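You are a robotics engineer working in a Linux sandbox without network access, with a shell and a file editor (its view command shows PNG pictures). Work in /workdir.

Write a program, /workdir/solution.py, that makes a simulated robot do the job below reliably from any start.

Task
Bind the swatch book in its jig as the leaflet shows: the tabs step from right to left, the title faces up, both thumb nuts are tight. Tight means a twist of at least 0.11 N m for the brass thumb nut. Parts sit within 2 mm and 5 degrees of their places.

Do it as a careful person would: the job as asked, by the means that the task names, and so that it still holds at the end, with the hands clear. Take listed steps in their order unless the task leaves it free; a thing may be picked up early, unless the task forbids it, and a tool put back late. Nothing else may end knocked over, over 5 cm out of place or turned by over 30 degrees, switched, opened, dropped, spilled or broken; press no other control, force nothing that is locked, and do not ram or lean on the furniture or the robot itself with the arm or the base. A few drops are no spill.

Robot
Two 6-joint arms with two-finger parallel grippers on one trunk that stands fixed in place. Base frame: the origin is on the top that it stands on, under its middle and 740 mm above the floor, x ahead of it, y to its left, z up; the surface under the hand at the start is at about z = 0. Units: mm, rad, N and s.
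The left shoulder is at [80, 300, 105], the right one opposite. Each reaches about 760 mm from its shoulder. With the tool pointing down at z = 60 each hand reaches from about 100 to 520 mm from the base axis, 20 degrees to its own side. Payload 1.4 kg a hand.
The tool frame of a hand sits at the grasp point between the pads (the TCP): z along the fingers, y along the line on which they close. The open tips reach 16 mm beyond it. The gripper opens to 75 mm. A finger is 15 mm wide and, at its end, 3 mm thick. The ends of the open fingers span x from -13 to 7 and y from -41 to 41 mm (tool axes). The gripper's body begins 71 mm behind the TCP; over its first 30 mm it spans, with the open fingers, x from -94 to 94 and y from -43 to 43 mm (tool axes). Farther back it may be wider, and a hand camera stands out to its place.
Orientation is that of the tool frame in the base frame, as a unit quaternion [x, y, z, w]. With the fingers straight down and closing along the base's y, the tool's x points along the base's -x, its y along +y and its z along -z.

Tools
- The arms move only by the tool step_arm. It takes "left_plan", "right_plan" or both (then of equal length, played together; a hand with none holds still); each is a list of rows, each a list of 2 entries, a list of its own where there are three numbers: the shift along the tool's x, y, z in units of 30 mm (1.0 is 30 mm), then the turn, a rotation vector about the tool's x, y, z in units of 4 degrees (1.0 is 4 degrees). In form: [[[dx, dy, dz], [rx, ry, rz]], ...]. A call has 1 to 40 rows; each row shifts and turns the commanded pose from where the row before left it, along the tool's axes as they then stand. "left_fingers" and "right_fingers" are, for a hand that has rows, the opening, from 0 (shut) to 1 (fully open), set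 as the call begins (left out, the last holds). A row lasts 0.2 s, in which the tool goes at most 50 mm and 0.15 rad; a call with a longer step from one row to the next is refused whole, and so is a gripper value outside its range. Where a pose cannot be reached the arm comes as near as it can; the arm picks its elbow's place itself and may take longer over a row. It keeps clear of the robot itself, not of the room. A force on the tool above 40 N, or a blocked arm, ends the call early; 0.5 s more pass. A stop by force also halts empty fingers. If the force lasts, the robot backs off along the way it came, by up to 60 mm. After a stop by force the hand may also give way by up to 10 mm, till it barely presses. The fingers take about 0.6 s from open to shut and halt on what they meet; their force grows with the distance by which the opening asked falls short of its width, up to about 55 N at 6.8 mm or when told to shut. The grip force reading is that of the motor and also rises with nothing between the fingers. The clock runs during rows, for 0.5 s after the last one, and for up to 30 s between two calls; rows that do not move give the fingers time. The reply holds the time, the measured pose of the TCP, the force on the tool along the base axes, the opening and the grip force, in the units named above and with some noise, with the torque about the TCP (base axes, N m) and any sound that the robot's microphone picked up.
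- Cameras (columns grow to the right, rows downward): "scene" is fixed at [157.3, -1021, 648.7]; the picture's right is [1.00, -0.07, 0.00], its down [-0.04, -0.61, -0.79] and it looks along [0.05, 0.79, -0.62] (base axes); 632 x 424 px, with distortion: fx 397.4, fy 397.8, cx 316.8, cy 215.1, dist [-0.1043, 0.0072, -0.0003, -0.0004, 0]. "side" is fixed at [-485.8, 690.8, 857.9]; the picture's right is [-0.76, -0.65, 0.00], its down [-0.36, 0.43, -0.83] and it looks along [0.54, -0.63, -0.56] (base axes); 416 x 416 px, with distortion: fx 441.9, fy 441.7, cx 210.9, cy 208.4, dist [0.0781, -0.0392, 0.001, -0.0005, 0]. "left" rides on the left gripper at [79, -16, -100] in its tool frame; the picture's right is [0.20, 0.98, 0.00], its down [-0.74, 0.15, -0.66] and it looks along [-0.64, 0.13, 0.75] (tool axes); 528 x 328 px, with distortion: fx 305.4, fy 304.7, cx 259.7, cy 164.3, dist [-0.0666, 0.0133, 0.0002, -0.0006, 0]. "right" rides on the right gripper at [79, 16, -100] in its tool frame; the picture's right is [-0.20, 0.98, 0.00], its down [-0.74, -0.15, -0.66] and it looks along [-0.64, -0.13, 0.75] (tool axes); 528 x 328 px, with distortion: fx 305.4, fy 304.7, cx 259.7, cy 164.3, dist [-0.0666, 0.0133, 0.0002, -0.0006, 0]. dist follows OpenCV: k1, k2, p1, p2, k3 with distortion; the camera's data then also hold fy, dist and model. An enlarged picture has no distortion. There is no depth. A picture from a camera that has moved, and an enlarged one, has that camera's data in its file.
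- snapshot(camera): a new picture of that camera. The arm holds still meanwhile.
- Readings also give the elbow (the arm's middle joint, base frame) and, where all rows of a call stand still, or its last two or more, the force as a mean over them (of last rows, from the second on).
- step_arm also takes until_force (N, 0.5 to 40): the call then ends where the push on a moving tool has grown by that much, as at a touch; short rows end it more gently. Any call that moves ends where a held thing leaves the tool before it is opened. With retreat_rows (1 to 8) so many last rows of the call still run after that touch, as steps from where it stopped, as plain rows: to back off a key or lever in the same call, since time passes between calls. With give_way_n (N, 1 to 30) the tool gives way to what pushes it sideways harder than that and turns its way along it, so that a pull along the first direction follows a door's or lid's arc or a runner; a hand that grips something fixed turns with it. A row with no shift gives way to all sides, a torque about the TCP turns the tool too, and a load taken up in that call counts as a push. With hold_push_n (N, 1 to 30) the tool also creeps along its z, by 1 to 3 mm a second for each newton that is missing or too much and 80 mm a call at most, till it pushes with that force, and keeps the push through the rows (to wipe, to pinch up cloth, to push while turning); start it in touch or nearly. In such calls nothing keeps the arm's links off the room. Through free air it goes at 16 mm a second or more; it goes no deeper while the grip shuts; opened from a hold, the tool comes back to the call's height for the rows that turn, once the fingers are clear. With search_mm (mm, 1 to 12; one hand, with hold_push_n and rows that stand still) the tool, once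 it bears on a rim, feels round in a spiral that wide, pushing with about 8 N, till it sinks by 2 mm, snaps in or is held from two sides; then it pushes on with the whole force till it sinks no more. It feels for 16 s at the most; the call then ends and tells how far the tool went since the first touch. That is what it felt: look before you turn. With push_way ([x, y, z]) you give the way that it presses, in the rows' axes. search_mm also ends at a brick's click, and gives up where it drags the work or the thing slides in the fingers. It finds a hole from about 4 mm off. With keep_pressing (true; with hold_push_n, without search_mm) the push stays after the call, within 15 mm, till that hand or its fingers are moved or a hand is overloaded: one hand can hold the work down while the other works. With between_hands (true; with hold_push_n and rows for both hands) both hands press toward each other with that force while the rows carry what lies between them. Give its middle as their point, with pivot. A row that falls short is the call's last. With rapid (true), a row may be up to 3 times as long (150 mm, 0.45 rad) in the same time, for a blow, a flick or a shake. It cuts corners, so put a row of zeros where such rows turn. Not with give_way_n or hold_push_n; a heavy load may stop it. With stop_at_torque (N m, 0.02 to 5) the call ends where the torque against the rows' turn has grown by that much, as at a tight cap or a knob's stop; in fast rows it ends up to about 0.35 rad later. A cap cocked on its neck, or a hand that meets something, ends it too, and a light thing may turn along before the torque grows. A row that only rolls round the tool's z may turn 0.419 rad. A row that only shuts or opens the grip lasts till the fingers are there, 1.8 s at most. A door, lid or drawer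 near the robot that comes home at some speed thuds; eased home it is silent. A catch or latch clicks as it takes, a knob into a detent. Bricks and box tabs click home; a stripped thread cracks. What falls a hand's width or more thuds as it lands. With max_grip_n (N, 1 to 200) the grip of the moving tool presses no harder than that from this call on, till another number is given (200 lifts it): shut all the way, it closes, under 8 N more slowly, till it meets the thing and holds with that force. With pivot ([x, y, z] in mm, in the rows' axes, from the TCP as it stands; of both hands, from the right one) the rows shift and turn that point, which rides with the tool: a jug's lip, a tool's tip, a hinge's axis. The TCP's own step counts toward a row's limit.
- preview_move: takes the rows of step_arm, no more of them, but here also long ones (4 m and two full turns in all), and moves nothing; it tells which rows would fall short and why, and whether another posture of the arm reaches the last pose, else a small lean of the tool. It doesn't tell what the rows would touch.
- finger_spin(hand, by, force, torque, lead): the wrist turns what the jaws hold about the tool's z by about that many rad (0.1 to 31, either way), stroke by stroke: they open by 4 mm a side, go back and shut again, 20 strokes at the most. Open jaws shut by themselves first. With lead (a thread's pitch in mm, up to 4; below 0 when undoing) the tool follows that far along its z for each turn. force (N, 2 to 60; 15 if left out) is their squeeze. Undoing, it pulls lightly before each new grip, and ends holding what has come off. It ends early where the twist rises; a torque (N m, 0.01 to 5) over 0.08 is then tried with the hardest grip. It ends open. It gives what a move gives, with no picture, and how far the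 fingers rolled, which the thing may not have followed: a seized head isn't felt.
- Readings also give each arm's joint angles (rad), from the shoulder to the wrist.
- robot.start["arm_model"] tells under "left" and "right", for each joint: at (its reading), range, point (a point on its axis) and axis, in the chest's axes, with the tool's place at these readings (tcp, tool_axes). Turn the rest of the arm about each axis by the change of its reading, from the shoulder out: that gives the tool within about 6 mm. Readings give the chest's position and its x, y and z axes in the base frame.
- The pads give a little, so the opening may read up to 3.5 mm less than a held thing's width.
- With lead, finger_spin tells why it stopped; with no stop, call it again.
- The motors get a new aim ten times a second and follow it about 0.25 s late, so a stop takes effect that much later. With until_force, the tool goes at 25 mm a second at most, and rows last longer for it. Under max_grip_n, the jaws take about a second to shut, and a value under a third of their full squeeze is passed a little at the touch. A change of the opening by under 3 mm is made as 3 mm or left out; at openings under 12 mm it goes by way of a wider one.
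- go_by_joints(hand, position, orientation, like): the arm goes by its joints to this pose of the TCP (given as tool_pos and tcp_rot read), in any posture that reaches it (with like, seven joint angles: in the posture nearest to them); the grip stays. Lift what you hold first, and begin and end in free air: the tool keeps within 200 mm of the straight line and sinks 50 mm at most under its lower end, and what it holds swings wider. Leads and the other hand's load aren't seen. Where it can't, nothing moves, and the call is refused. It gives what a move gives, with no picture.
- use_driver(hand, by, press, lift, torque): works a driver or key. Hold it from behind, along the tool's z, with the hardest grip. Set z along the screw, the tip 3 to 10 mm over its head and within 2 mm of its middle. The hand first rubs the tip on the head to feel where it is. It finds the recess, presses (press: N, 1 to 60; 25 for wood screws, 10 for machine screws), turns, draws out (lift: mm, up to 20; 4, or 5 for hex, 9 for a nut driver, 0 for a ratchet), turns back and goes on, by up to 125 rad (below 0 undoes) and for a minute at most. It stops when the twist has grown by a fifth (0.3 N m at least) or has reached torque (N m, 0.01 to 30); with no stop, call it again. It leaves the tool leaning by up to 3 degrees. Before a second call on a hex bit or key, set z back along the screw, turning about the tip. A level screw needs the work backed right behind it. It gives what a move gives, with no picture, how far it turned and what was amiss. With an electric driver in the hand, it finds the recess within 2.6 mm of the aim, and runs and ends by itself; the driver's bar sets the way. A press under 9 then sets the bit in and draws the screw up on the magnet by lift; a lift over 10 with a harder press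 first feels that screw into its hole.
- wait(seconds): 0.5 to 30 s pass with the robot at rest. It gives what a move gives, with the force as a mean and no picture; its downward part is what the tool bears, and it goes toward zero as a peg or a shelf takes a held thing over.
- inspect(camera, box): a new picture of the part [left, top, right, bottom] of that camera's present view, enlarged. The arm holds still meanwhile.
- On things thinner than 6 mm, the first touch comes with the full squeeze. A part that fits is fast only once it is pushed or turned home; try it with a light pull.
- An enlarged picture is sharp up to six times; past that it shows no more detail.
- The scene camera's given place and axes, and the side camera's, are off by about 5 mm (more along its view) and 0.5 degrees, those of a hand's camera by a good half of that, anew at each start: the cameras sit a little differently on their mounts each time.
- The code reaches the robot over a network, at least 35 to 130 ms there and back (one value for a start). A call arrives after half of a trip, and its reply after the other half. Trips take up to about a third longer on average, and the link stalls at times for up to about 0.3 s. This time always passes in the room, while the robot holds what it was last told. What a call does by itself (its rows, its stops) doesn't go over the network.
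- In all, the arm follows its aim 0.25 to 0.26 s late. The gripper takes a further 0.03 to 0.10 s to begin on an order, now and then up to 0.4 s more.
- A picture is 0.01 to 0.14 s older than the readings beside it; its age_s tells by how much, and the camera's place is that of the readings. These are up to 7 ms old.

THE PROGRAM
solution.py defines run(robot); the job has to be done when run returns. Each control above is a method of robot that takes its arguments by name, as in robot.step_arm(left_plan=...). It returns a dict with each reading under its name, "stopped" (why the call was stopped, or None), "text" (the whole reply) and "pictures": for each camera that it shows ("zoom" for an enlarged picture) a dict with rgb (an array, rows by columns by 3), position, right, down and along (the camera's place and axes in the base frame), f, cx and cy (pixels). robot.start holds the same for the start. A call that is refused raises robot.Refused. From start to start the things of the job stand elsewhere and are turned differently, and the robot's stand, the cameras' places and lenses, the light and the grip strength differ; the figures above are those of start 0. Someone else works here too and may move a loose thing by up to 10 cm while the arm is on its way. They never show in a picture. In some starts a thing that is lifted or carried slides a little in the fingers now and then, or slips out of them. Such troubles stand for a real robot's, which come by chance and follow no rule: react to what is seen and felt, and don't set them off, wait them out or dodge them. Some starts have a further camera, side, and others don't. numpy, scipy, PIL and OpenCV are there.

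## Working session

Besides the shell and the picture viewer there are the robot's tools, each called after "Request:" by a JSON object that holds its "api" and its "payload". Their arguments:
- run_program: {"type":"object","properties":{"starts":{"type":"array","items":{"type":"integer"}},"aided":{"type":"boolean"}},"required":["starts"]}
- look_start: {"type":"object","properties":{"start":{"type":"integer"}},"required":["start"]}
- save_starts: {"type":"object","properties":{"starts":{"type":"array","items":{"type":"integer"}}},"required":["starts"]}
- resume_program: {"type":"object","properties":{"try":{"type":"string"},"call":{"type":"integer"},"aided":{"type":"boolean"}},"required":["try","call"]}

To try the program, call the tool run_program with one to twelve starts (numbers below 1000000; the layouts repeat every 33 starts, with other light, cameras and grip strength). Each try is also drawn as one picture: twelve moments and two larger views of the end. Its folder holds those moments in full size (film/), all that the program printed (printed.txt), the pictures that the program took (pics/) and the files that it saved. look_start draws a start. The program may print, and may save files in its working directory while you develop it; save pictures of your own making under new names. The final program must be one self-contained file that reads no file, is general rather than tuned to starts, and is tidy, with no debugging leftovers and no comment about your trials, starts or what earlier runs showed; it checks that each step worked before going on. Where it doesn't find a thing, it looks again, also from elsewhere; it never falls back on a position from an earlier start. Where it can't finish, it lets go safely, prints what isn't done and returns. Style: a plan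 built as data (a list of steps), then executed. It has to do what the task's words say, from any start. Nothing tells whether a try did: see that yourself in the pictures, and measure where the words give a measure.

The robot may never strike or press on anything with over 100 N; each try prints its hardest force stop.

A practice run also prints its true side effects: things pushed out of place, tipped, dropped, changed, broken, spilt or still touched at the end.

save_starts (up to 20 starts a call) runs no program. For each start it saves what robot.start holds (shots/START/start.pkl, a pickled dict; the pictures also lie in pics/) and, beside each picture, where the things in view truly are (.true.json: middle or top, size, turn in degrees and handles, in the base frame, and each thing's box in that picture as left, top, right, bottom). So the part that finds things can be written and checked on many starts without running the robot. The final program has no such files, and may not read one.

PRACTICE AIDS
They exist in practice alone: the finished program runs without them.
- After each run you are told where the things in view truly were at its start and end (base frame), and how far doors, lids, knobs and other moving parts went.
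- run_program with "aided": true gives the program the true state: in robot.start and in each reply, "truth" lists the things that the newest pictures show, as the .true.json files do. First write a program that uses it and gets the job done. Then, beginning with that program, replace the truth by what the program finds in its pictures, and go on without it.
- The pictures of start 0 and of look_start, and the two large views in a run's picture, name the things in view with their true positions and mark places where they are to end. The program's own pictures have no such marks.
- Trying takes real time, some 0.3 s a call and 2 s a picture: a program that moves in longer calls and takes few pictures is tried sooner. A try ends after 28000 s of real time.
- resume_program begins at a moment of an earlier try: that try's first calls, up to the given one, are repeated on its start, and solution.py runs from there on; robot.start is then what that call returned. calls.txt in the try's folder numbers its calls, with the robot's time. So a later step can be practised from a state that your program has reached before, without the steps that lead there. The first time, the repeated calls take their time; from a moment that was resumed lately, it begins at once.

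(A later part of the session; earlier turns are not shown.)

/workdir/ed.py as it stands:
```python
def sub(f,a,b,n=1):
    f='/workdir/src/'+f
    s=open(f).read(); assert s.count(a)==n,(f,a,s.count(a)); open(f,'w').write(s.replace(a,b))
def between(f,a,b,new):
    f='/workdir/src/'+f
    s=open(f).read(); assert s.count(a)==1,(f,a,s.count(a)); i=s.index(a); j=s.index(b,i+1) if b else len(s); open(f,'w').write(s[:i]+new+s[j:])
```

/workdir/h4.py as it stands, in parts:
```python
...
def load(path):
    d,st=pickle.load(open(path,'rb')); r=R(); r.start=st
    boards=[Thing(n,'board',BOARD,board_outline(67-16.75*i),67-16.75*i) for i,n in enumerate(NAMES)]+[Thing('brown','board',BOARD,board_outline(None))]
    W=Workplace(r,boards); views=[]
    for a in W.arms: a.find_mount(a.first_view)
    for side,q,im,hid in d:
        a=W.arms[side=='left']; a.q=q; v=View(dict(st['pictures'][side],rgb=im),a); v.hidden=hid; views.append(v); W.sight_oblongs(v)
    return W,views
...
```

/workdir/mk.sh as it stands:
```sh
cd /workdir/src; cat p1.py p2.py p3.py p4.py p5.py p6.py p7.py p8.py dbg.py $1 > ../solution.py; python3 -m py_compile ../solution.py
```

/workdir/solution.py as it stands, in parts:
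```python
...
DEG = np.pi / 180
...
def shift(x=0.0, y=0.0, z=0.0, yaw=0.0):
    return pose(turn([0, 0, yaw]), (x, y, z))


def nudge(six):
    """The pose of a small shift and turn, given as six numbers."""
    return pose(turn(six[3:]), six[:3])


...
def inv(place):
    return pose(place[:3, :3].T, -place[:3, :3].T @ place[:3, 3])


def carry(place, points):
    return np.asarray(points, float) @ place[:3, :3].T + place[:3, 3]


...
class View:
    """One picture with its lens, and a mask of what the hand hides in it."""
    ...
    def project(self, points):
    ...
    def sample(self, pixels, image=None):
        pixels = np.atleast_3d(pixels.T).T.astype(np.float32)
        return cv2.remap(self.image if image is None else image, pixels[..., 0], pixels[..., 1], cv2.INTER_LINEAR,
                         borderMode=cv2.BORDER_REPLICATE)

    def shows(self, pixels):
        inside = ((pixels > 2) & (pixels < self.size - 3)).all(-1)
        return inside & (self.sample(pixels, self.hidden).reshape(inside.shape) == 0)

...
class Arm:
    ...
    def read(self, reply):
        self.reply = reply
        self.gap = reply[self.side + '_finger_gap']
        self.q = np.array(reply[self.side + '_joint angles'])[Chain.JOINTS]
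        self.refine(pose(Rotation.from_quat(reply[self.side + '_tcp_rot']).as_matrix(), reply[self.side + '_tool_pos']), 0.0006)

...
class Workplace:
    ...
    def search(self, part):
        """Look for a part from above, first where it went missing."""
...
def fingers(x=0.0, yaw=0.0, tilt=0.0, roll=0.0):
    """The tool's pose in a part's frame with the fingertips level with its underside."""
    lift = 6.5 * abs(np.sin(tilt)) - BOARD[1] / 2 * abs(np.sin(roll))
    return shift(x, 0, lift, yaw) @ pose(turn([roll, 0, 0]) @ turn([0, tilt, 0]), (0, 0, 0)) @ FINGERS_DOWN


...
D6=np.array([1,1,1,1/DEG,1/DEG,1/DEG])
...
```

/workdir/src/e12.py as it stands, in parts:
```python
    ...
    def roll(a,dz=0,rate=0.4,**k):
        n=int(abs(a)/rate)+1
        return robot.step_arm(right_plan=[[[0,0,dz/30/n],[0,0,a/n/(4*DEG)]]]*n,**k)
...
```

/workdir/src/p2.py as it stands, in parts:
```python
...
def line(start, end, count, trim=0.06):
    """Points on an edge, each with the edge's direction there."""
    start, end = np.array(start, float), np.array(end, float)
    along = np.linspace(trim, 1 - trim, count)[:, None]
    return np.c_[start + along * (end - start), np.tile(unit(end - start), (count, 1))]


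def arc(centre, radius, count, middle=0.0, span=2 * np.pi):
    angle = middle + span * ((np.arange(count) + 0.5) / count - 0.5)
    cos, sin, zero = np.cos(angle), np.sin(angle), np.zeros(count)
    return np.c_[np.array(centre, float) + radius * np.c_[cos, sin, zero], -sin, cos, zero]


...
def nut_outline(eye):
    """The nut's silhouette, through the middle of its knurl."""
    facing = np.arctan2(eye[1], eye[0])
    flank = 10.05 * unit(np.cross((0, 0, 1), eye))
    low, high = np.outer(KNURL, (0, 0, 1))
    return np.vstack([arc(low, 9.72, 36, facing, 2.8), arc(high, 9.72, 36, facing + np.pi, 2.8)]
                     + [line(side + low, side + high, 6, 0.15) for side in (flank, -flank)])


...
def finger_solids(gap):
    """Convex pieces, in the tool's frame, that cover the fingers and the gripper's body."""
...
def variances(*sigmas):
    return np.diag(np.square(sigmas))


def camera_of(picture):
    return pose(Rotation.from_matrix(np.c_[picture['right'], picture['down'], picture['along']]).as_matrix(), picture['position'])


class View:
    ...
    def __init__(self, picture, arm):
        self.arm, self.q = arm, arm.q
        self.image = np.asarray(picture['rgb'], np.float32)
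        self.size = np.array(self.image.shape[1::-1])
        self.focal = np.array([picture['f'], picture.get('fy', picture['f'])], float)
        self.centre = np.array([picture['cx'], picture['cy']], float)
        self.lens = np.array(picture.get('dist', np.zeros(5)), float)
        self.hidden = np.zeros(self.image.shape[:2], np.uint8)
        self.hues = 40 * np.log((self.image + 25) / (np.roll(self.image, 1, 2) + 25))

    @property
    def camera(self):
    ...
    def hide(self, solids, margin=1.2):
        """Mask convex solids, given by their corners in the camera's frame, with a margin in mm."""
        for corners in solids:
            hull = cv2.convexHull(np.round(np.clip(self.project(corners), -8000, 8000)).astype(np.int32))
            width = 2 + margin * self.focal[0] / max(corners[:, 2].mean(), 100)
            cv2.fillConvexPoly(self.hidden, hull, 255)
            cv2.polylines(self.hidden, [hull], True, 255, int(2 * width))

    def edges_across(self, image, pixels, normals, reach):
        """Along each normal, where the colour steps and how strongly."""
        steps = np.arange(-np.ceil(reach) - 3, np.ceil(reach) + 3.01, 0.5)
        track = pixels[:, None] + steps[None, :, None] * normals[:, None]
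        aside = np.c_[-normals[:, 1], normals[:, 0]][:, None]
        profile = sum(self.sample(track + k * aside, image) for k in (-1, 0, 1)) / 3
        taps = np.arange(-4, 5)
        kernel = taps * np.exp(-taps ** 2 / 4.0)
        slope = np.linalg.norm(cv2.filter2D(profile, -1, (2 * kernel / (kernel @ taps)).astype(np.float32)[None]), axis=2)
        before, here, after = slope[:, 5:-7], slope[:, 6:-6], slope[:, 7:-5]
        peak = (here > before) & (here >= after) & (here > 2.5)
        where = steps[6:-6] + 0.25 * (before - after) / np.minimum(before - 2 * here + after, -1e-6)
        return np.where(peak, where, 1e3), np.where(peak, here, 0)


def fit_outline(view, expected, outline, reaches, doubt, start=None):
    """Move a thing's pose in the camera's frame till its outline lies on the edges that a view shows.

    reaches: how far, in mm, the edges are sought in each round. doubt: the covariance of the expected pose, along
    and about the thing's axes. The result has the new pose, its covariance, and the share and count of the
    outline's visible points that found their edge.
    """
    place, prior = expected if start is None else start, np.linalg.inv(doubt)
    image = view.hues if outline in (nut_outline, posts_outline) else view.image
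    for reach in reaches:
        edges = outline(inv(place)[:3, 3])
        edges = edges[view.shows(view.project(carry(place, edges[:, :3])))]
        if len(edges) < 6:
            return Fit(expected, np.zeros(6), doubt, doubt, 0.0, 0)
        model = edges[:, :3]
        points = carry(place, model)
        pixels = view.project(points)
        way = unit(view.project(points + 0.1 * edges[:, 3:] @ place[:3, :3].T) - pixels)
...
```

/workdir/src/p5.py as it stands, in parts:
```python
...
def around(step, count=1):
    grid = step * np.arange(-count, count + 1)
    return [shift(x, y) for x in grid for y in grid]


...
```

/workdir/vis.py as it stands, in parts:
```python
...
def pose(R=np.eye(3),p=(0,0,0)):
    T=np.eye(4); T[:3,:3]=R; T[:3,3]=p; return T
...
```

View /workdir/v/m.png

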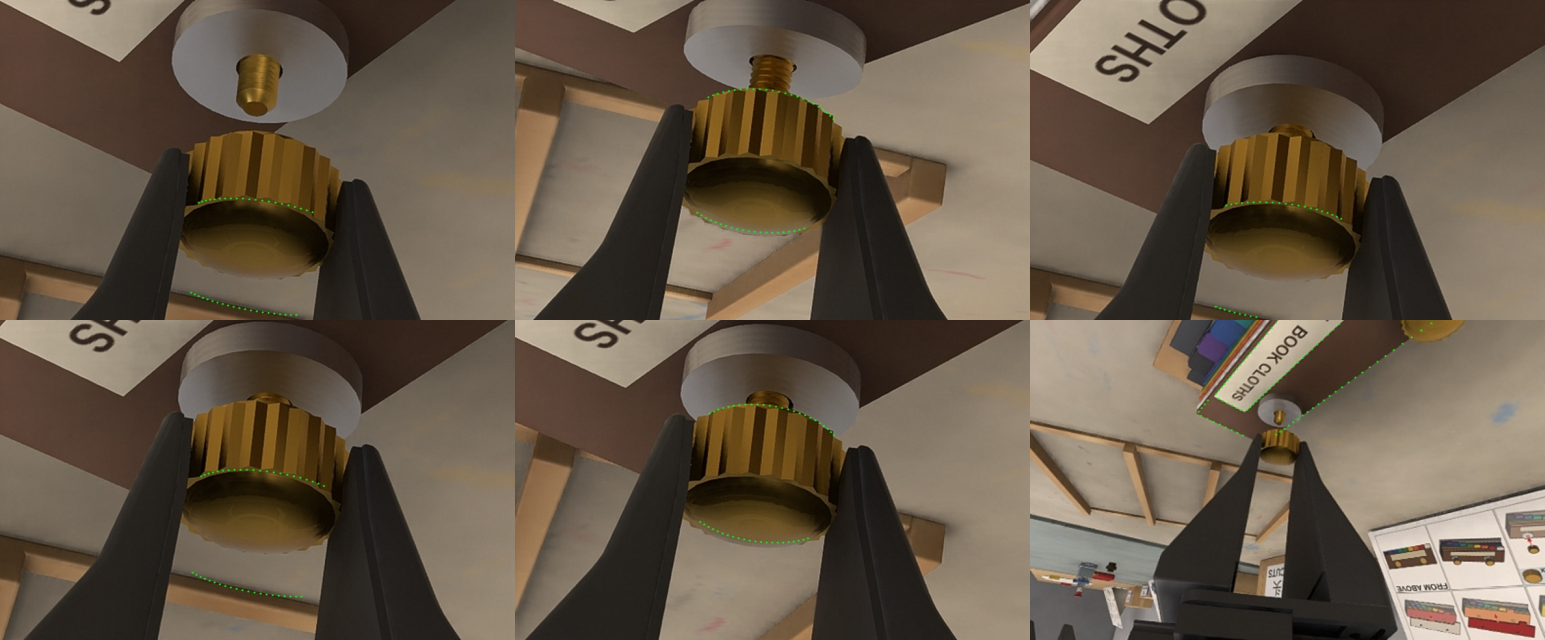

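```bash
cd /workdir; ls runs/047_start126/pics | wc -l; ls runs/047_start126/pics | tail -12; ls -d runs/*/pics | tail -20; cat runs/047_start126/pics/$(ls runs/047_start126/pics | grep json | tail -1); sed -n 575,600p runs/047_start126/calls.txt | cut -c1-150; cat k1.py
```

```text
522
799_scene.json
799_scene.png
803_left.json
803_left.png
804_zoom.json
804_zoom.png
807_zoom.json
807_zoom.png
808_left.json
808_left.png
809_scene.json
809_scene.png
runs/047_start102/pics
runs/047_start104/pics
runs/047_start110/pics
runs/047_start119/pics
runs/047_start126/pics
runs/047_start130/pics
{"position": [-20.1, -752.2, 1164.4], "right": [0.925, -0.3799, 0.0], "down": [-0.3144, -0.7657, -0.5611], "along": [0.2132, 0.5191, -0.8277], "f": 518.7, "cx": 316.8, "cy": 215.1, "fy": 519.2, "dist": [-0.1043, 0.0072, -0.0003, -0.0004, 0], "model": "radial", "age_s": 0.03}575 1105.1 s step_arm
576 1105.2 s inspect
577 1106.9 s step_arm
578 1108.5 s step_arm
579 1110.1 s step_arm
580 1112.9 s step_arm
581 1116.7 s step_arm
582 1116.8 s inspect
583 1116.9 s snapshot
584 1117.1 s inspect
585 1120.0 s step_arm
586 1124.6 s step_arm
587 1124.7 s inspect
588 1125.0 s snapshot
589 1129.2 s step_arm
590 1133.4 s step_arm
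591 1137.8 s step_arm
592 1142.0 s step_arm
593 1146.3 s step_arm
594 1150.5 s step_arm
595 1150.6 s inspect
596 1151.1 s snapshot
597 1154.5 s step_arm
598 1158.9 s step_arm
599 1159.0 s inspect
600 1159.3 s snapshot
import os,pickle,glob,re,sys; os.chdir('/tmp')
exec(open('/workdir/solution.py').read())
def load(d,n):
    k=pickle.load(open('%s/k%03d.pkl'%(d,n),'rb')); im=cv2.imdecode(k['png'],-1)
    v=View.__new__(View); v.image=im[...,:3].astype(np.float32); v.hidden=im[...,3].copy(); v.size=np.array(im.shape[1::-1]); v.focal,v.centre,v.lens=k['focal'],k['centre'],k['lens']
    v.hues=40*np.log((v.image+25)/(np.roll(v.image,1,2)+25))
    return v,k['expected'],Fit(*k['fit'])
plan=make_plan(); names=[s.part.name for s in plan]
def variant(k,mode):
    seat=layer(k); base=plan[k].part.outline
    def edges(eye):
        e=eye-seat[:3,3]; p=base(e); low=p[:,2]<1; tops=p[low]+(0,0,3,0,0,0)
        p={'b':p,'t':np.vstack([p[~low],tops]),'tb':np.vstack([p,tops])}[mode]
        for h in HOLES:
            r=p[:,:2]-h[:2]
            p=p[(np.linalg.norm(r,axis=1)>4)|(r@unit(e[:2]-h[:2])>-1)]
        return p+np.r_[seat[:3,3],0,0,0]
    return edges
def cases(run):
    for d in sorted(glob.glob('/workdir/runs/%s_*'%run)):
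        seq=[]
        for l in open(d+'/log.txt'):
            if ' route ' in l: name=[n for n in names if n in l][0]; seq=[]
            if 'track top' in l: seq=[int(l.split()[0])]
            if 'track posts' in l: seq.append(int(l.split()[0]))
            if 'on posts' in l and 0<names.index(name)<10 and len(seq)>=3:
                yield d,names.index(name)-1,seq,float(l.split(']')[1].split()[0])
if __name__=='__main__':
  for i,(d,k,seq,z) in enumerate(cases('042')):
    if i%2!=int(sys.argv[1]): continue
    v0,e0,f0=load(d,seq[0]); zs=[load(d,n)[0] for n in seq[1:3]]; out=''
    for mode in ('b','t','tb'):
        o=variant(k,mode); place=f0.place; doubt=variances(3,3,3,.004,.004,.01)
        f=max((fit_outline(v0,place,o,(1.5,1,.8),doubt,place@s) for s in around(1.5)),key=merit); out+=' | %s c%5.1f %.2f'%(mode,f.change[2],f.share)
        place=f.place
        for v in zs:
            f=max((fit_outline(v,place,o,(1.5,1,.8),doubt,place@s) for s in around(1.5)),key=merit)
            out+=' %.2f/%d'%(f.share,f.count)
            if f.share>.6: place,doubt=f.place,f.spread+variances(.2,.2,.2,.001,.001,.001)
        out+=' z%5.1f'%offset(inv(f0.place)@place)[2]
    print(d[-2:],names[k][:6],seq[0],'%5.1f'%(z-51.5) if z>48 else '  ok ',out,flush=True)
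```

```bash
cd /workdir; cat > hd.py <<'E'
# dataset of zooms of the nut in hand
import os,pickle,glob,re,sys,json; os.chdir('/tmp')
exec(open('/workdir/solution.py').read())
out=[]
for d in sorted(sum([glob.glob('/workdir/runs/%s_*'%r) for r in sys.argv[1:]],[])):
    if not os.path.isdir(d): continue
    calls=[l.split() for l in open(d+'/calls.txt') if l[0].isdigit()]
    insp=[int(c[0]) for c in calls if c[3]=='inspect']; zooms=sorted(glob.glob(d+'/pics/*_zoom.json'),key=lambda f:int(os.path.basename(f).split('_')[0]))
    if len(insp)!=len(zooms): print(d,len(insp),len(zooms)); continue
    L=open(d+'/log.txt').read().split('\n'); ck=None
    for i,l in enumerate(L):
        m=re.search(r'CK .* call (\d+)',l)
        if m: ck=int(m[1])
        m=re.search(r'route \w+ nut .* (left|right) x0 yaw(\S+) tilt(\S+)',l)
        if not m: continue
        rest=[]
        for k in L[i+1:]:
            rest.append(k)
            if ' CK ' in k: break
        dn=[k for k in rest if '  down' in k]
        if not dn: continue
        end=int(re.search(r'call (\d+)',rest[-1])[1])
        st=pickle.load(open(d+'/ck_%d.pkl'%ck,'rb')); mount=st['arms'][m[1]=='left']['mount']
        grip=fingers(0,float(m[2])*DEG,float(m[3])*DEG)@shift(*np.array(re.search(r'\[(.*?)\]',dn[0])[1].split(),float)*(1,0,1))
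        exp=inv(grip@mount)
        for n,z in zip(insp,zooms):
            if ck<n<=end:
                j=json.load(open(z)); im=cv2.imread(z[:-4]+'png')[...,::-1]
                v=View.__new__(View); v.image=im.astype(np.float32); v.size=np.array(im.shape[1::-1]); v.focal=np.array([j['f'],j.get('fy',j['f'])]); v.centre=np.array([j['cx'],j['cy']]); v.lens=np.zeros(5); v.hidden=np.zeros(im.shape[:2],np.uint8)
                px=v.project(carry(inv(mount),[(2,s*11.5,z_) for s in (-1,1) for z_ in (8,10)]))
                c=v.project(carry(exp,(0,0,6)))
                if v.shows(px).all() and v.sample(px).max()<75 and v.shows(c[None]).all() and np.abs(c-v.size/2).max()<110:
                    g=v.sample(c[None]).ravel()
                    if g[0]>1.5*g[2]: out.append((d[-3:],n,z,mount,exp,m[3]))
pickle.dump(out,open('/workdir/holds.pkl','wb')); print([(o[0],o[1],o[5]) for o in out])
E
python3 hd.py 047
```

```text
[('102', 644, '8'), ('102', 652, '8'), ('102', 656, '8'), ('102', 663, '8'), ('102', 817, '-0'), ('102', 823, '-0'), ('102', 827, '-0'), ('102', 831, '-0'), ('102', 834, '-0'), ('102', 837, '-0'), ('102', 840, '-0'), ('102', 845, '-0'), ('104', 527, '-0'), ('104', 531, '-0'), ('104', 537, '-0'), ('104', 542, '-0'), ('104', 701, '-0'), ('104', 703, '-0'), ('104', 708, '-0'), ('104', 713, '-0'), ('104', 719, '-0'), ('110', 556, '-0'), ('110', 560, '-0'), ('110', 563, '-0'), ('110', 569, '-0'), ('110', 735, '24'), ('110', 741, '24'), ('110', 744, '24'), ('110', 748, '24'), ('110', 758, '24'), ('110', 761, '24'), ('110', 765, '24'), ('110', 767, '24'), ('110', 769, '24'), ('110', 797, '8'), ('110', 799, '8'), ('110', 825, '-0'), ('126', 582, '24'), ('126', 587, '24'), ('126', 595, '24'), ('126', 599, '24'), ('126', 603, '24'), ('126', 612, '24'), ('126', 615, '24'),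 ('126', 619, '24'), ('126', 621, '24'), ('126', 626, '8'), ('126', 646, '8'), ('126', 648, '8'), ('126', 674, '8'), ('126', 676, '8'), ('130', 569, '-0'), ('130', 575, '-0'), ('130', 578, '-0'), ('130', 584, '-0'), ('130', 743, '-0'), ('130', 749, '-0'), ('130', 755, '-0')]
```

```bash
cd /workdir; cat > fix8.py <<'E'
from ed import *
sub('p2.py',"""    return np.vstack([arc(low, 9.72, 36, facing, 2.8), arc(high, 9.72, 36, facing + np.pi, 2.8)]
                     + [line(side + low, side + high, 6, 0.15) for side in (flank, -flank)])""",
"""    return np.vstack([arc(low, 9.72, 36, facing, 2.8), line(low + flank, high + flank, 6, 0.15),
                      arc(high, 9.72, 36, facing + np.pi, 2.8), line(high - flank, low - flank, 6, 0.15)])""")
sub('p2.py',"The nut's silhouette, through the middle of its knurl.","The nut's silhouette, anticlockwise through the middle of its knurl.")
sub('p2.py',"""        self.hues = 40 * np.log((self.image + 25) / (np.roll(self.image, 1, 2) + 25))
""","""        self.hues = 40 * np.log((self.image + 25) / (np.roll(self.image, 1, 2) + 25))
        self.yellowness = 0.7 * (self.hues[..., 0] - self.hues[..., 2])
""")
sub('p2.py',"Along each normal, where the colour steps and how strongly.","Along each normal, where the colour steps and how strongly. In an image of one channel, only falls count.")
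sub('p2.py',"""        slope = np.linalg.norm(cv2.filter2D(profile, -1, (2 * kernel / (kernel @ taps)).astype(np.float32)[None]), axis=2)
""","""        slope = cv2.filter2D(profile, -1, (2 * kernel / (kernel @ taps)).astype(np.float32)[None])
        slope = np.linalg.norm(slope, axis=2) if slope.ndim == 3 else -slope
""")
sub('p2.py',"    image = view.hues if outline in (nut_outline, posts_outline) else view.image\n","    image = {nut_outline: view.yellowness, posts_outline: view.hues}.get(outline, view.image)\n")
E
python3 fix8.py; sh mk.sh e0.py; cat > ht.py <<'E'
import os,pickle,glob,re,sys,json; os.chdir('/tmp')
exec(open('/workdir/solution.py').read())
def mkview(z,mount,gap=18.4):
    j=json.load(open(z)); j['rgb']=cv2.imread(z[:-4]+'png')[...,::-1]
    class A: q=None
    v=View(j,A); v.hide([carry(inv(mount), s) for s in finger_solids(gap)]); return v
if __name__=='__main__':
  for d,n,z,mount,exp,t in pickle.load(open('/workdir/holds.pkl','rb')):
    v=mkview(z,mount); doubt=variances(2, 0.5, 1.5, 0.02, 0.06, 0.02); o=''
    y=v.yellowness
    for im in (v.hues,y):
        v.yellowness=im
        f=fit_outline(v,exp,nut_outline,(1.5,.7,.5),doubt)
        starts=[exp@nudge([x,0,z_,0,tilt,0]) for x in (-6,-3,0,3,6) for z_ in (-2,0,2) for tilt in (-.15,0,.15)]
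        g=max((fit_outline(v,exp,nut_outline,(3,1.5,.7),9*doubt,s) for s in starts),key=merit)
        o+=' | '+' '.join('%5.1f'%x for x in (f.change*D6)[:5])+' %.2f'%f.share+' > '+' '.join('%5.1f'%x for x in (g.change*D6)[:5])+' %.2f'%g.share
    print(d,n,t.rjust(2),o,flush=True)
E
python3 ht.py
```

```text
102 644  8  |  -0.3  -0.1   0.5   0.0  -0.3 1.00 >   0.2  -0.1   0.9  -0.0  -1.1 0.98 |  -0.3  -0.1   0.5   0.0  -0.3 1.00 >  -0.3  -0.1   0.5   0.4  -0.6 1.00
102 652  8  |  -0.6  -0.2   0.2   0.2  -0.5 0.98 >  -0.7  -0.2   0.1   0.1  -0.4 1.00 |  -0.6  -0.2   0.2   0.2  -0.5 0.98 >  -0.5  -0.1   0.2   0.3  -0.7 0.98
102 656  8  |  -0.6  -0.1   0.1   0.0  -0.4 0.90 >  -0.9  -0.2  -0.2   0.1   0.2 0.95 |  -0.6  -0.1   0.1   0.0  -0.4 0.90 >  -0.9  -0.2  -0.1  -0.0   0.2 0.95
102 663  8  |   0.5  -0.2  -0.2   0.0  -0.1 1.00 >   0.4  -0.2  -0.3   0.0   0.1 1.00 |   0.5  -0.2  -0.2   0.0  -0.1 1.00 >   0.4  -0.2  -0.4  -0.0   0.1 1.00
102 817 -0  |  -0.1  -1.0  -1.5   0.3   1.2 0.18 >  -0.8  -1.3  -5.4   1.9   0.3 1.00 |   0.7  -1.7  -2.2   0.8   2.2 0.54 >  -0.8  -1.3  -5.4   1.8   0.2 1.00
102 823 -0  |  -1.5   0.2  -1.6  -0.2  -2.2 1.00 >  -0.6  -0.0   0.6   0.2   0.4 1.00 |  -0.9  -0.1   0.3   0.0   1.1 0.98 >  -0.6  -0.0   0.6   0.1   0.5 1.00
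102 827 -0  |  -0.5  -0.0   0.7   0.1  -0.3 0.95 > -13.0   3.0 -14.7  -3.5 -20.6 1.00 |  -0.5  -0.0   0.7   0.1  -0.2 0.90 >  -1.0   0.0   0.2   0.4   1.4 0.98
102 831 -0  |  -0.7  -0.0   0.5   0.0   0.4 0.98 > -13.3   3.0 -15.2  -3.3 -20.1 0.98 |  -0.7  -0.0   0.5   0.0   0.5 0.93 >  -1.0   0.1   0.2   0.3   1.8 0.97
102 834 -0  |  -0.7  -0.0   0.5   0.1   0.3 0.93 > -12.0   2.9 -13.5  -3.0 -21.8 0.98 |  -0.5  -0.0   0.6   0.1  -0.2 0.88 >  -0.8   0.0   0.3   0.3   1.0 1.00
102 837 -0  |  -0.6  -0.0   0.6   0.0   0.5 0.95 > -13.2   3.1 -15.1  -2.9 -20.5 0.98 |  -0.5  -0.0   0.7   0.1  -0.0 0.90 >  -1.0   0.0   0.2   0.2   1.5 0.98
102 840 -0  |  -0.5  -0.0   0.6   0.1  -0.0 0.93 >  -0.8  -0.0   0.3  -0.1   0.7 1.00 |  -0.5  -0.0   0.6   0.0  -0.2 0.90 >  -0.8  -0.0   0.4  -0.2   0.5 0.95
102 845 -0  |  -0.3  -0.1   1.0   0.3   0.1 0.95 >  -0.5  -0.0   0.8   1.4   0.5 1.00 |  -0.4  -0.1   0.8   0.2   0.3 0.98 >  -0.5  -0.1   0.8   1.3   0.6 1.00
104 527 -0  |   0.1  -0.1  -0.0   0.0  -0.0 1.00 >  -0.1  -0.1  -0.2   0.1   0.4 1.00 |   0.1  -0.1  -0.0   0.0  -0.1 1.00 >  -0.0  -0.1  -0.2  -0.1   0.3 1.00
104 531 -0  |   0.1  -0.1  -0.0   0.0  -0.1 0.93 >  -0.1  -0.0  -0.3  -0.4   0.4 0.95 |   0.1  -0.1  -0.0   0.0  -0.4 0.88 > -12.7   2.7 -14.9  -2.0 -19.5 0.94
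104 537 -0  |  -0.0  -0.1  -0.2  -0.0   0.3 0.90 > -13.3   2.9 -15.5  -3.2 -20.2 0.94 |  -0.1  -0.1  -0.2  -0.0   0.3 0.90 > -13.2   2.8 -15.5  -2.5 -19.2 0.90
104 542 -0  |  -0.1  -0.1  -0.2   0.0   0.6 1.00 > -13.4   2.9 -15.6  -3.4 -20.7 0.98 |  -0.1  -0.1  -0.2   0.0   0.6 1.00 >  -0.1  -0.0  -0.3   0.7   0.9 1.00
104 701 -0  |   0.1  -0.8  -2.4   0.4  -4.1 0.28 >  -1.7  -3.2  -4.1   1.3   1.8 1.00 |   0.0  -0.8  -2.2   0.4  -3.7 0.19 >  -1.7  -3.2  -4.2   1.3   1.9 1.00
104 703 -0  |  -0.3  -0.2  -0.0   0.2   0.7 0.98 > -15.2   2.9 -17.5  -3.2 -18.6 0.98 |  -0.3  -0.2  -0.1   0.2   0.7 0.98 > -13.4   2.5 -15.3  -2.2 -19.3 0.98
104 708 -0  |  -0.3  -0.1  -0.2   0.0  -0.0 1.00 >  -0.4  -0.1  -0.3   0.0   0.3 1.00 |  -0.3  -0.1  -0.2   0.0  -0.0 1.00 >  -2.5   0.5  -4.2   0.6  -1.5 1.00
104 713 -0  |  -0.3  -0.1  -0.2  -0.0   0.2 0.95 >  -0.5  -0.1  -0.3  -0.0   0.7 0.98 |  -0.3  -0.1  -0.2  -0.0  -0.1 0.91 > -13.0   2.7 -15.0  -2.7 -19.5 0.90
104 719 -0  |  -0.2  -0.2  -0.1   0.2   0.7 1.00 > -10.0   2.4 -11.3  -4.9 -22.4 0.98 |  -0.2  -0.2  -0.1   0.2   0.7 1.00 >  -0.5  -0.1  -0.3   0.9   1.9 1.00
110 556 -0  |  -0.3  -0.1   0.1   0.1  -0.3 1.00 >  -0.2  -0.1   0.2   0.2  -0.3 0.98 |  -0.3  -0.1   0.1   0.1  -0.3 1.00 >  -0.2  -0.1   0.2   0.1  -0.5 1.00
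110 560 -0  |  -0.2  -0.2   0.2   0.3  -0.1 0.93 >   0.0  -0.2   0.5   0.8  -0.9 0.95 |  -0.2  -0.2   0.2   0.3  -0.2 0.93 >   0.1  -0.2   0.5   0.8  -1.0 0.95
110 563 -0  |  -0.3  -0.2   0.1   0.2   0.0 0.92 >  -0.5  -0.1  -0.1   0.2   0.4 0.95 |  -0.3  -0.2   0.1   0.2   0.1 0.90 >  -0.6  -0.1  -0.2   0.1   0.7 0.93
110 569 -0  |  -0.2  -0.2   0.2   0.3  -0.4 0.97 >  -0.6  -0.1  -0.2   0.8   0.6 1.00 |  -0.2  -0.2   0.2   0.3  -0.4 0.97 >  -0.5  -0.1  -0.1   0.8   0.5 1.00
110 735 24  |  -0.6  -0.2  -0.2  -0.6   1.3 0.91 >  -2.1  -0.5  -1.1  -1.6   2.6 0.93 |  -0.8  -0.2  -0.3  -0.5   1.6 0.70 >   7.1   0.7   7.5  -1.5  13.8 0.82
110 741 24  |  -0.6  -0.2  -0.2  -0.5   1.4 0.69 >  -0.5  -1.7   5.8  -2.0 -14.5 0.86 |  -0.5  -0.1  -0.2  -0.8   1.6 0.67 >  -3.3  -0.7  -1.7  -2.5   3.8 0.71
110 744 24  |  -0.9  -0.0  -0.5  -0.0   0.7 0.69 >  -4.3   0.2  -2.9   3.5   0.8 0.75 |  -0.4   0.1  -0.5   0.5  -1.4 0.67 >  -1.1   0.5  -1.0   3.0  -1.6 0.74
110 748 24  |  -0.5  -0.0   0.0   0.1   1.9 0.84 >  -5.3  -0.9  -2.7  -2.2   5.7 0.84 |  -0.7  -0.2  -0.2  -0.3   1.5 0.69 >   6.9   0.8   7.5  -1.4  14.8 0.82
110 758 24  |  -1.4  -0.1   0.0  -0.3   0.3 0.67 >  -6.8  -0.5   3.6   1.9 -10.3 0.91 |  -1.4  -0.1   0.0  -0.1   0.4 0.66 >  -5.9  -0.8  -2.5  -0.9   4.4 0.62
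110 761 24  |  -1.5  -0.1   0.0  -0.0   1.5 0.73 >   0.5  -1.7   7.6  -2.5 -11.8 0.85 |  -1.4  -0.1   0.1  -0.0   1.3 0.70 >  -5.5  -0.7  -2.2  -0.7   5.6 0.68
110 765 24  |  -1.9   0.1  -1.1   0.5  -3.7 0.78 >  -6.3  -0.5  -3.7   1.0  -1.0 0.81 |  -1.6   0.0  -1.0   0.5  -4.4 0.71 >  -4.0   0.0  -2.4   2.0  -2.7 0.72
110 767 24  |  -1.8   0.1  -1.1   0.5  -4.0 0.73 >  -6.9  -0.8  -4.1  -0.1  -1.2 0.78 |  -1.8   0.1  -1.0   0.6  -4.1 0.69 >  -4.8  -0.1  -2.8   2.0  -2.1 0.73
110 769 24  |  -1.9   0.0  -1.1   0.3  -4.0 0.86 >  -5.8  -0.4  -3.4   1.2  -1.6 0.89 |  -1.6   0.0  -1.0   0.3  -4.6 0.82 >  -6.4  -0.8  -3.8  -0.1  -1.8 0.85
110 797  8  |  -0.0  -0.6   1.0   0.5   7.3 1.00 >  -0.6  -0.4   0.6   1.8   9.9 1.00 |  -0.0  -0.6   1.0   0.5   7.4 1.00 >  -0.8  -0.4   0.5   1.5  10.2 1.00
110 799  8  |  -0.0  -0.6   1.0   0.5   7.4 1.00 >  -1.6  -0.4  -1.3  -0.0   5.9 0.98 |  -0.0  -0.6   1.0   0.5   7.3 0.98 >  -0.8  -0.4   0.5   1.4  10.3 1.00
110 825 -0  |  -1.1   0.1   0.5  -0.1  -0.6 0.17 >  -6.1   0.8   3.1  -0.2  -0.2 1.00 |  -1.2   0.0   0.5  -0.0  -0.6 0.13 >  -6.3   0.8   3.0  -0.3   0.4 1.00
126 582 24  |  -1.1  -0.1  -1.0   0.0   0.7 0.93 >   0.1  -0.9  -0.0  -2.9   1.3 1.00 |  -0.4  -0.2   0.0   0.3   3.4 0.79 >  -0.4   0.4   0.2   3.8   4.6 0.86
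126 587 24  |  -0.5  -0.2  -0.7   0.5   0.0 0.73 >   0.4   3.9   5.1   6.0 -20.4 0.86 |  -0.4  -0.2  -0.5   0.4   0.9 0.68 >  -1.8   0.1  -1.3   1.0   1.8 0.71
126 595 24  |   0.2  -0.3   0.6   0.5  -3.2 0.74 >  -0.0   0.3  -1.3   1.9 -12.8 0.98 |   0.1  -0.3   0.5   0.5  -2.5 0.70 >   3.3  -1.3   2.7  -1.1  -3.8 0.78
126 599 24  |   0.4  -0.1   0.2   0.4  -6.1 0.55 >  -1.4   0.2  -2.5   1.0 -13.6 0.71 |  -0.1  -0.2   0.2   0.3  -3.9 0.44 >  -1.6   0.8  -2.8   2.5 -14.5 0.59
126 603 24  |  -0.3  -0.3  -0.4   0.1  -6.1 0.58 >  -3.3   0.2  -3.4  -0.3 -10.6 0.96 |  -0.1  -0.2   0.1   0.3  -4.3 0.44 >  -2.8   0.5  -3.2   0.7 -11.3 0.89
126 612 24  |  -0.9  -0.3   0.5   0.1  -1.4 0.47 >   3.2   0.1   0.6   1.5 -17.9 1.00 |  -0.9  -0.4   0.4   0.6  -3.3 0.39 >   1.8   0.2  -0.2   1.4 -17.2 0.87
126 615 24  |  -0.6  -0.2   0.6   0.4  -1.7 0.28 >   3.5   0.0   0.8   1.4 -18.1 0.98 |  -1.1  -0.2   0.4   0.2   0.3 0.23 >   1.9   0.3  -0.2   1.3 -17.4 0.91
126 619 24  |  -0.2  -0.2   0.3   0.3  -5.6 0.43 >   3.8  -1.5   1.2  -2.2 -16.2 0.95 |  -0.1  -0.1   0.4   0.3  -5.7 0.38 >   1.4   0.1  -0.6   0.8 -16.5 0.91
126 621 24  |  -0.6  -0.2   0.4   0.2  -3.3 0.40 >   4.1  -1.5   1.3  -2.1 -16.4 0.93 |   0.1  -0.1   0.4   0.3  -6.2 0.36 >   2.0  -0.0  -0.2   0.8 -16.7 0.91
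126 626  8  |  -0.5   0.2   0.8  -0.1  -2.0 0.65 >   3.2  -0.4  -1.7  -0.3 -31.4 0.93 |  -0.5   0.0   0.5   0.1  -1.0 0.39 >   2.2   0.4  -3.2   1.4 -32.4 0.89
126 646  8  |   0.4  -0.1   0.4   0.3  -0.2 1.00 >   0.3  -0.0   0.3   0.8   0.1 1.00 |   0.4  -0.1   0.4   0.3  -0.1 1.00 >   0.0   0.1   0.0   1.4   0.3 1.00
126 648  8  |   0.4  -0.1   0.4   0.2  -0.2 1.00 >   0.6   0.0   0.5   1.1  -0.4 1.00 |   0.4  -0.1   0.4   0.3  -0.2 1.00 >   0.4   0.0   0.4   1.0  -0.3 1.00
126 674  8  |   0.4  -0.1  -0.8   0.1  -0.2 1.00 >   0.6  -0.1  -0.6   0.5  -0.7 1.00 |   0.4  -0.1  -0.8   0.1  -0.2 1.00 >   0.1   0.0  -1.0   0.5   0.2 1.00
126 676  8  |   0.4  -0.1  -0.7   0.0  -0.1 1.00 >   0.4  -0.1  -0.7  -0.1  -0.2 1.00 |   0.4  -0.1  -0.8  -0.0  -0.1 1.00 >   0.1   0.0  -1.0   0.9   0.2 1.00
130 569 -0  |  -0.6  -0.0  -0.4  -0.0   0.2 1.00 >  -0.7   0.0  -0.6  -0.1   0.6 1.00 |  -0.6  -0.0  -0.5  -0.0   0.2 1.00 >  -0.8   0.0  -0.6  -0.1   0.6 1.00
130 575 -0  |  -0.6  -0.1  -0.5   0.1   0.5 0.90 > -11.2   2.5 -12.5  -1.9 -22.4 0.91 |  -0.6  -0.1  -0.5   0.1   0.4 0.90 >  -1.0   0.0  -0.9   0.3   1.7 0.90
130 578 -0  |  -0.6  -0.1  -0.4   0.1   0.3 0.93 >  -1.3  -0.0  -1.0   0.1   2.8 0.93 |  -0.6  -0.1  -0.4   0.1   0.3 0.93 >  -1.1   0.0  -0.9   0.4   2.1 0.91
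130 584 -0  |  -0.5  -0.2  -0.2   0.3   1.4 0.98 >  -1.0  -0.1  -0.7   0.8   3.0 1.00 |  -0.5  -0.2  -0.3   0.3   1.4 0.98 >  -1.0  -0.1  -0.7   0.4   2.6 1.00
130 743 -0  |   0.6  -0.5   0.0   0.6   1.6 1.00 >   0.7  -0.6   0.2   0.8   1.3 1.00 |   0.6  -0.5  -0.0   0.6   1.7 1.00 >   0.7  -0.6   0.2   0.8   1.5 1.00
130 749 -0  |   0.6  -0.5  -0.0   0.6   2.1 0.93 >   0.6  -0.6   0.1   1.6   2.8 0.98 |   0.5  -0.4  -0.1   0.6   2.3 0.93 >   0.8  -0.7   0.4   1.4   1.4 0.98
130 755 -0  |   0.7  -0.8   0.4   0.9   3.4 1.00 >   0.8  -1.0   0.8   0.6   4.3 1.00 |   0.7  -0.7   0.4   0.8   3.4 1.00 >   0.8  -1.0   0.7   0.9   4.2 1.00
```

```bash
cd /workdir; cat > ht2.py <<'E'
exec(open('/workdir/ht.py').read().split("if __name__")[0])
H=pickle.load(open('/workdir/holds.pkl','rb'))
np.set_printoptions(precision=0)
for d,n,z,mount,exp,t in H[::2]:
    v=mkview(z,mount); doubt=variances(2, 0.5, 1.5, 0.02, 0.06, 0.02)
    f=fit_outline(v,exp,nut_outline,(1.5,.7,.5),doubt)
    if f.share<.6: continue
    eye=inv(f.place)[:3,3]; fa=np.arctan2(eye[1],eye[0])
    prof=[np.median(v.sample(v.project(carry(f.place,arc((0,0,z_),9.72,16,fa,1.2)[:,:3])),v.yellowness)) for z_ in (1,3,6,9,10,10.5,11,11.5,12,12.5,13,14,15,17)]
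    print(d,n,t,np.array(prof))
E
python3 ht2.py
```

```text
102 644 8 [ 8. 47. 47. 47. 48. 45. 42. 44. 41. 42. 42. 41. 39. 34.]
102 656 8 [ 4. 47. 48. 47. 48. 45. 41. 45. 41. 43. 43. 42. 40. 37.]
102 827 -0 [ 3. 44. 47. 46. 47. 45. 40. 40. 44. 44. 44. 45. 45. 44.]
102 834 -0 [ 6. 42. 43. 46. 46. 44. 40. 39. 42. 44. 45. 45. 46. 45.]
102 840 -0 [ 7. 43. 44. 44. 46. 46. 39. 38. 41. 43. 44. 45. 45. 45.]
104 527 -0 [10. 45. 48. 48. 46. 45. 43. 44. 39. 45. 46. 46. 43. 45.]
104 537 -0 [ 7. 46. 48. 48. 48. 45. 43. 41. 40. 44. 45. 46. 44. 45.]
104 708 -0 [10. 45. 47. 47. 46. 46. 41. 50. 40. 45. 46. 46. 41. 45.]
104 719 -0 [13. 43. 46. 47. 48. 46. 43. 40. 48. 42. 45. 47. 42. 41.]
110 560 -0 [ 6. 47. 49. 50. 49. 48. 43. 51. 41. 45. 46. 46. 47. 44.]
110 569 -0 [13. 44. 47. 49. 48. 47. 42. 42. 43. 45. 45. 46. 47. 44.]
110 741 24 [ 8. 49. 49. 49. 49. 49. 48. 41. 39. 36. 31. 28. 32. 38.]
110 748 24 [16. 49. 50. 50. 50. 50. 49. 41. 40. 36. 33. 31. 34. 38.]
110 761 24 [14. 46. 48. 47. 48. 49. 45. 33. 36. 35. 31. 30. 36. 38.]
110 767 24 [10. 48. 48. 49. 48. 48. 45. 32. 32. 31. 27. 30. 37. 35.]
110 797 8 [11. 39. 43. 46. 42. 44. 41. 42. 43. 44. 45. 45. 44. 46.]
126 587 24 [15. 50. 50. 51. 51. 50. 46. 41. 41. 39. 36. 32. 36. 38.]
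126 648 8 [15. 45. 48. 49. 49. 49. 46. 41. 45. 45. 44. 44. 43. 37.]
126 676 8 [16. 45. 47. 48. 48. 48. 46. 38. 43. 43. 42. 42. 41. 34.]
130 575 -0 [12. 51. 53. 55. 53. 53. 50. 52. 47. 48. 50. 50. 49. 49.]
130 584 -0 [17. 47. 53. 54. 54. 53. 50. 49. 55. 46. 47. 50. 50. 50.]
130 749 -0 [15. 53. 53. 54. 54. 52. 51. 48. 52. 47. 49. 49. 49. 48.]
```

```bash
cd /workdir; cat > ht3.py <<'E'
exec(open('/workdir/ht.py').read().split("if __name__")[0])
held={h[2] for h in pickle.load(open('/workdir/holds.pkl','rb'))}
for d in sorted(glob.glob('/workdir/runs/047_*'))[int(sys.argv[1])::2]:
    res=[]
    for z in sorted(glob.glob(d+'/pics/*_zoom.json')):
        if z in held: continue
        j=json.load(open(z)); j['rgb']=cv2.imread(z[:-4]+'png')[...,::-1]
        class A: q=None
        v=View(j,A); m=(v.yellowness>33).astype(np.uint8)
        m=cv2.morphologyEx(m,cv2.MORPH_OPEN,np.ones((45,45)))
        n,lab,st,cen=cv2.connectedComponentsWithStats(m)
        k=[i for i in range(1,n) if np.abs(cen[i]-v.size/2).max()<70 and st[i,2]<230]
        if not k: continue
        v.hidden[:]=cv2.dilate(cv2.morphologyEx(((v.image.max(2)<62)&(v.yellowness<12)).astype(np.uint8),cv2.MORPH_OPEN,np.ones((15,15))),np.ones((21,21)))
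        cam=camera_of(j); ray=np.r_[(cen[k[0]]-v.centre)/v.focal,1]*v.focal[0]*20.5/st[k[0],2]
        exp=pose(cam[:3,:3].T,ray)@shift(z=-6.5); y=v.yellowness; v.yellowness=v.hues; doubt=variances(8,8,8,.04,.04,.01)
        f=max((fit_outline(v,exp,nut_outline,(3,1.5,.8),doubt,exp@s) for s in around(2)),key=merit)
        if f.share<.75: continue
        v.yellowness=y; g=fit_outline(v,exp,nut_outline,(1.5,.8),doubt,f.place)
        res.append((f.share,g.share,np.arccos(-cam[2,2])/DEG,np.linalg.norm(v.project(f.place[:3,3])-v.project(g.place[:3,3]))*f.place[2,3]/v.focal[0]))
    res=np.array(res); print(d[-3:],len(res),res.mean(0),res.min(0),res[res[:,1]<.86].round(2).tolist(),flush=True)
E
python3 ht3.py 0 & python3 ht3.py 1; wait
```

```text
104 22 [ 0.92  0.9  39.03  0.11] [ 0.75  0.61 18.11  0.  ] [[0.76, 0.63, 39.42, 0.51], [0.76, 0.65, 39.41, 0.27], [0.75, 0.64, 39.45, 0.18], [0.75, 0.67, 38.98, 0.05], [0.75, 0.61, 39.02, 0.23]]
102 35 [ 0.98  0.96 41.08  0.03] [ 0.8  0.7 39.3  0. ] [[0.8, 0.7, 43.69, 0.07]]
110 35 [ 0.98  0.97 44.16  0.04] [ 0.75  0.64 36.7   0.  ] [[0.75, 0.64, 42.28, 0.58]]
126 11 [ 0.98  0.98 56.7   0.01] [ 0.92  0.9  49.03  0.  ] []/workdir/ht3.py:21: RuntimeWarning: Mean of empty slice.
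  res=np.array(res); print(d[-3:],len(res),res.mean(0),res.min(0),res[res[:,1]<.86].round(2).tolist(),flush=True)
numpy/_core/_methods.py:144: RuntimeWarning: invalid value encountered in scalar divide
  ret = ret.dtype.type(ret / rcount)
Traceback (most recent call last):
  File "/workdir/ht3.py", line 21, in <module>
    res=np.array(res); print(d[-3:],len(res),res.mean(0),res.min(0),res[res[:,1]<.86].round(2).tolist(),flush=True)
                                                         ~~~~~~~^^^
ValueError: zero-size array to reduction operation minimum which has no identity
```

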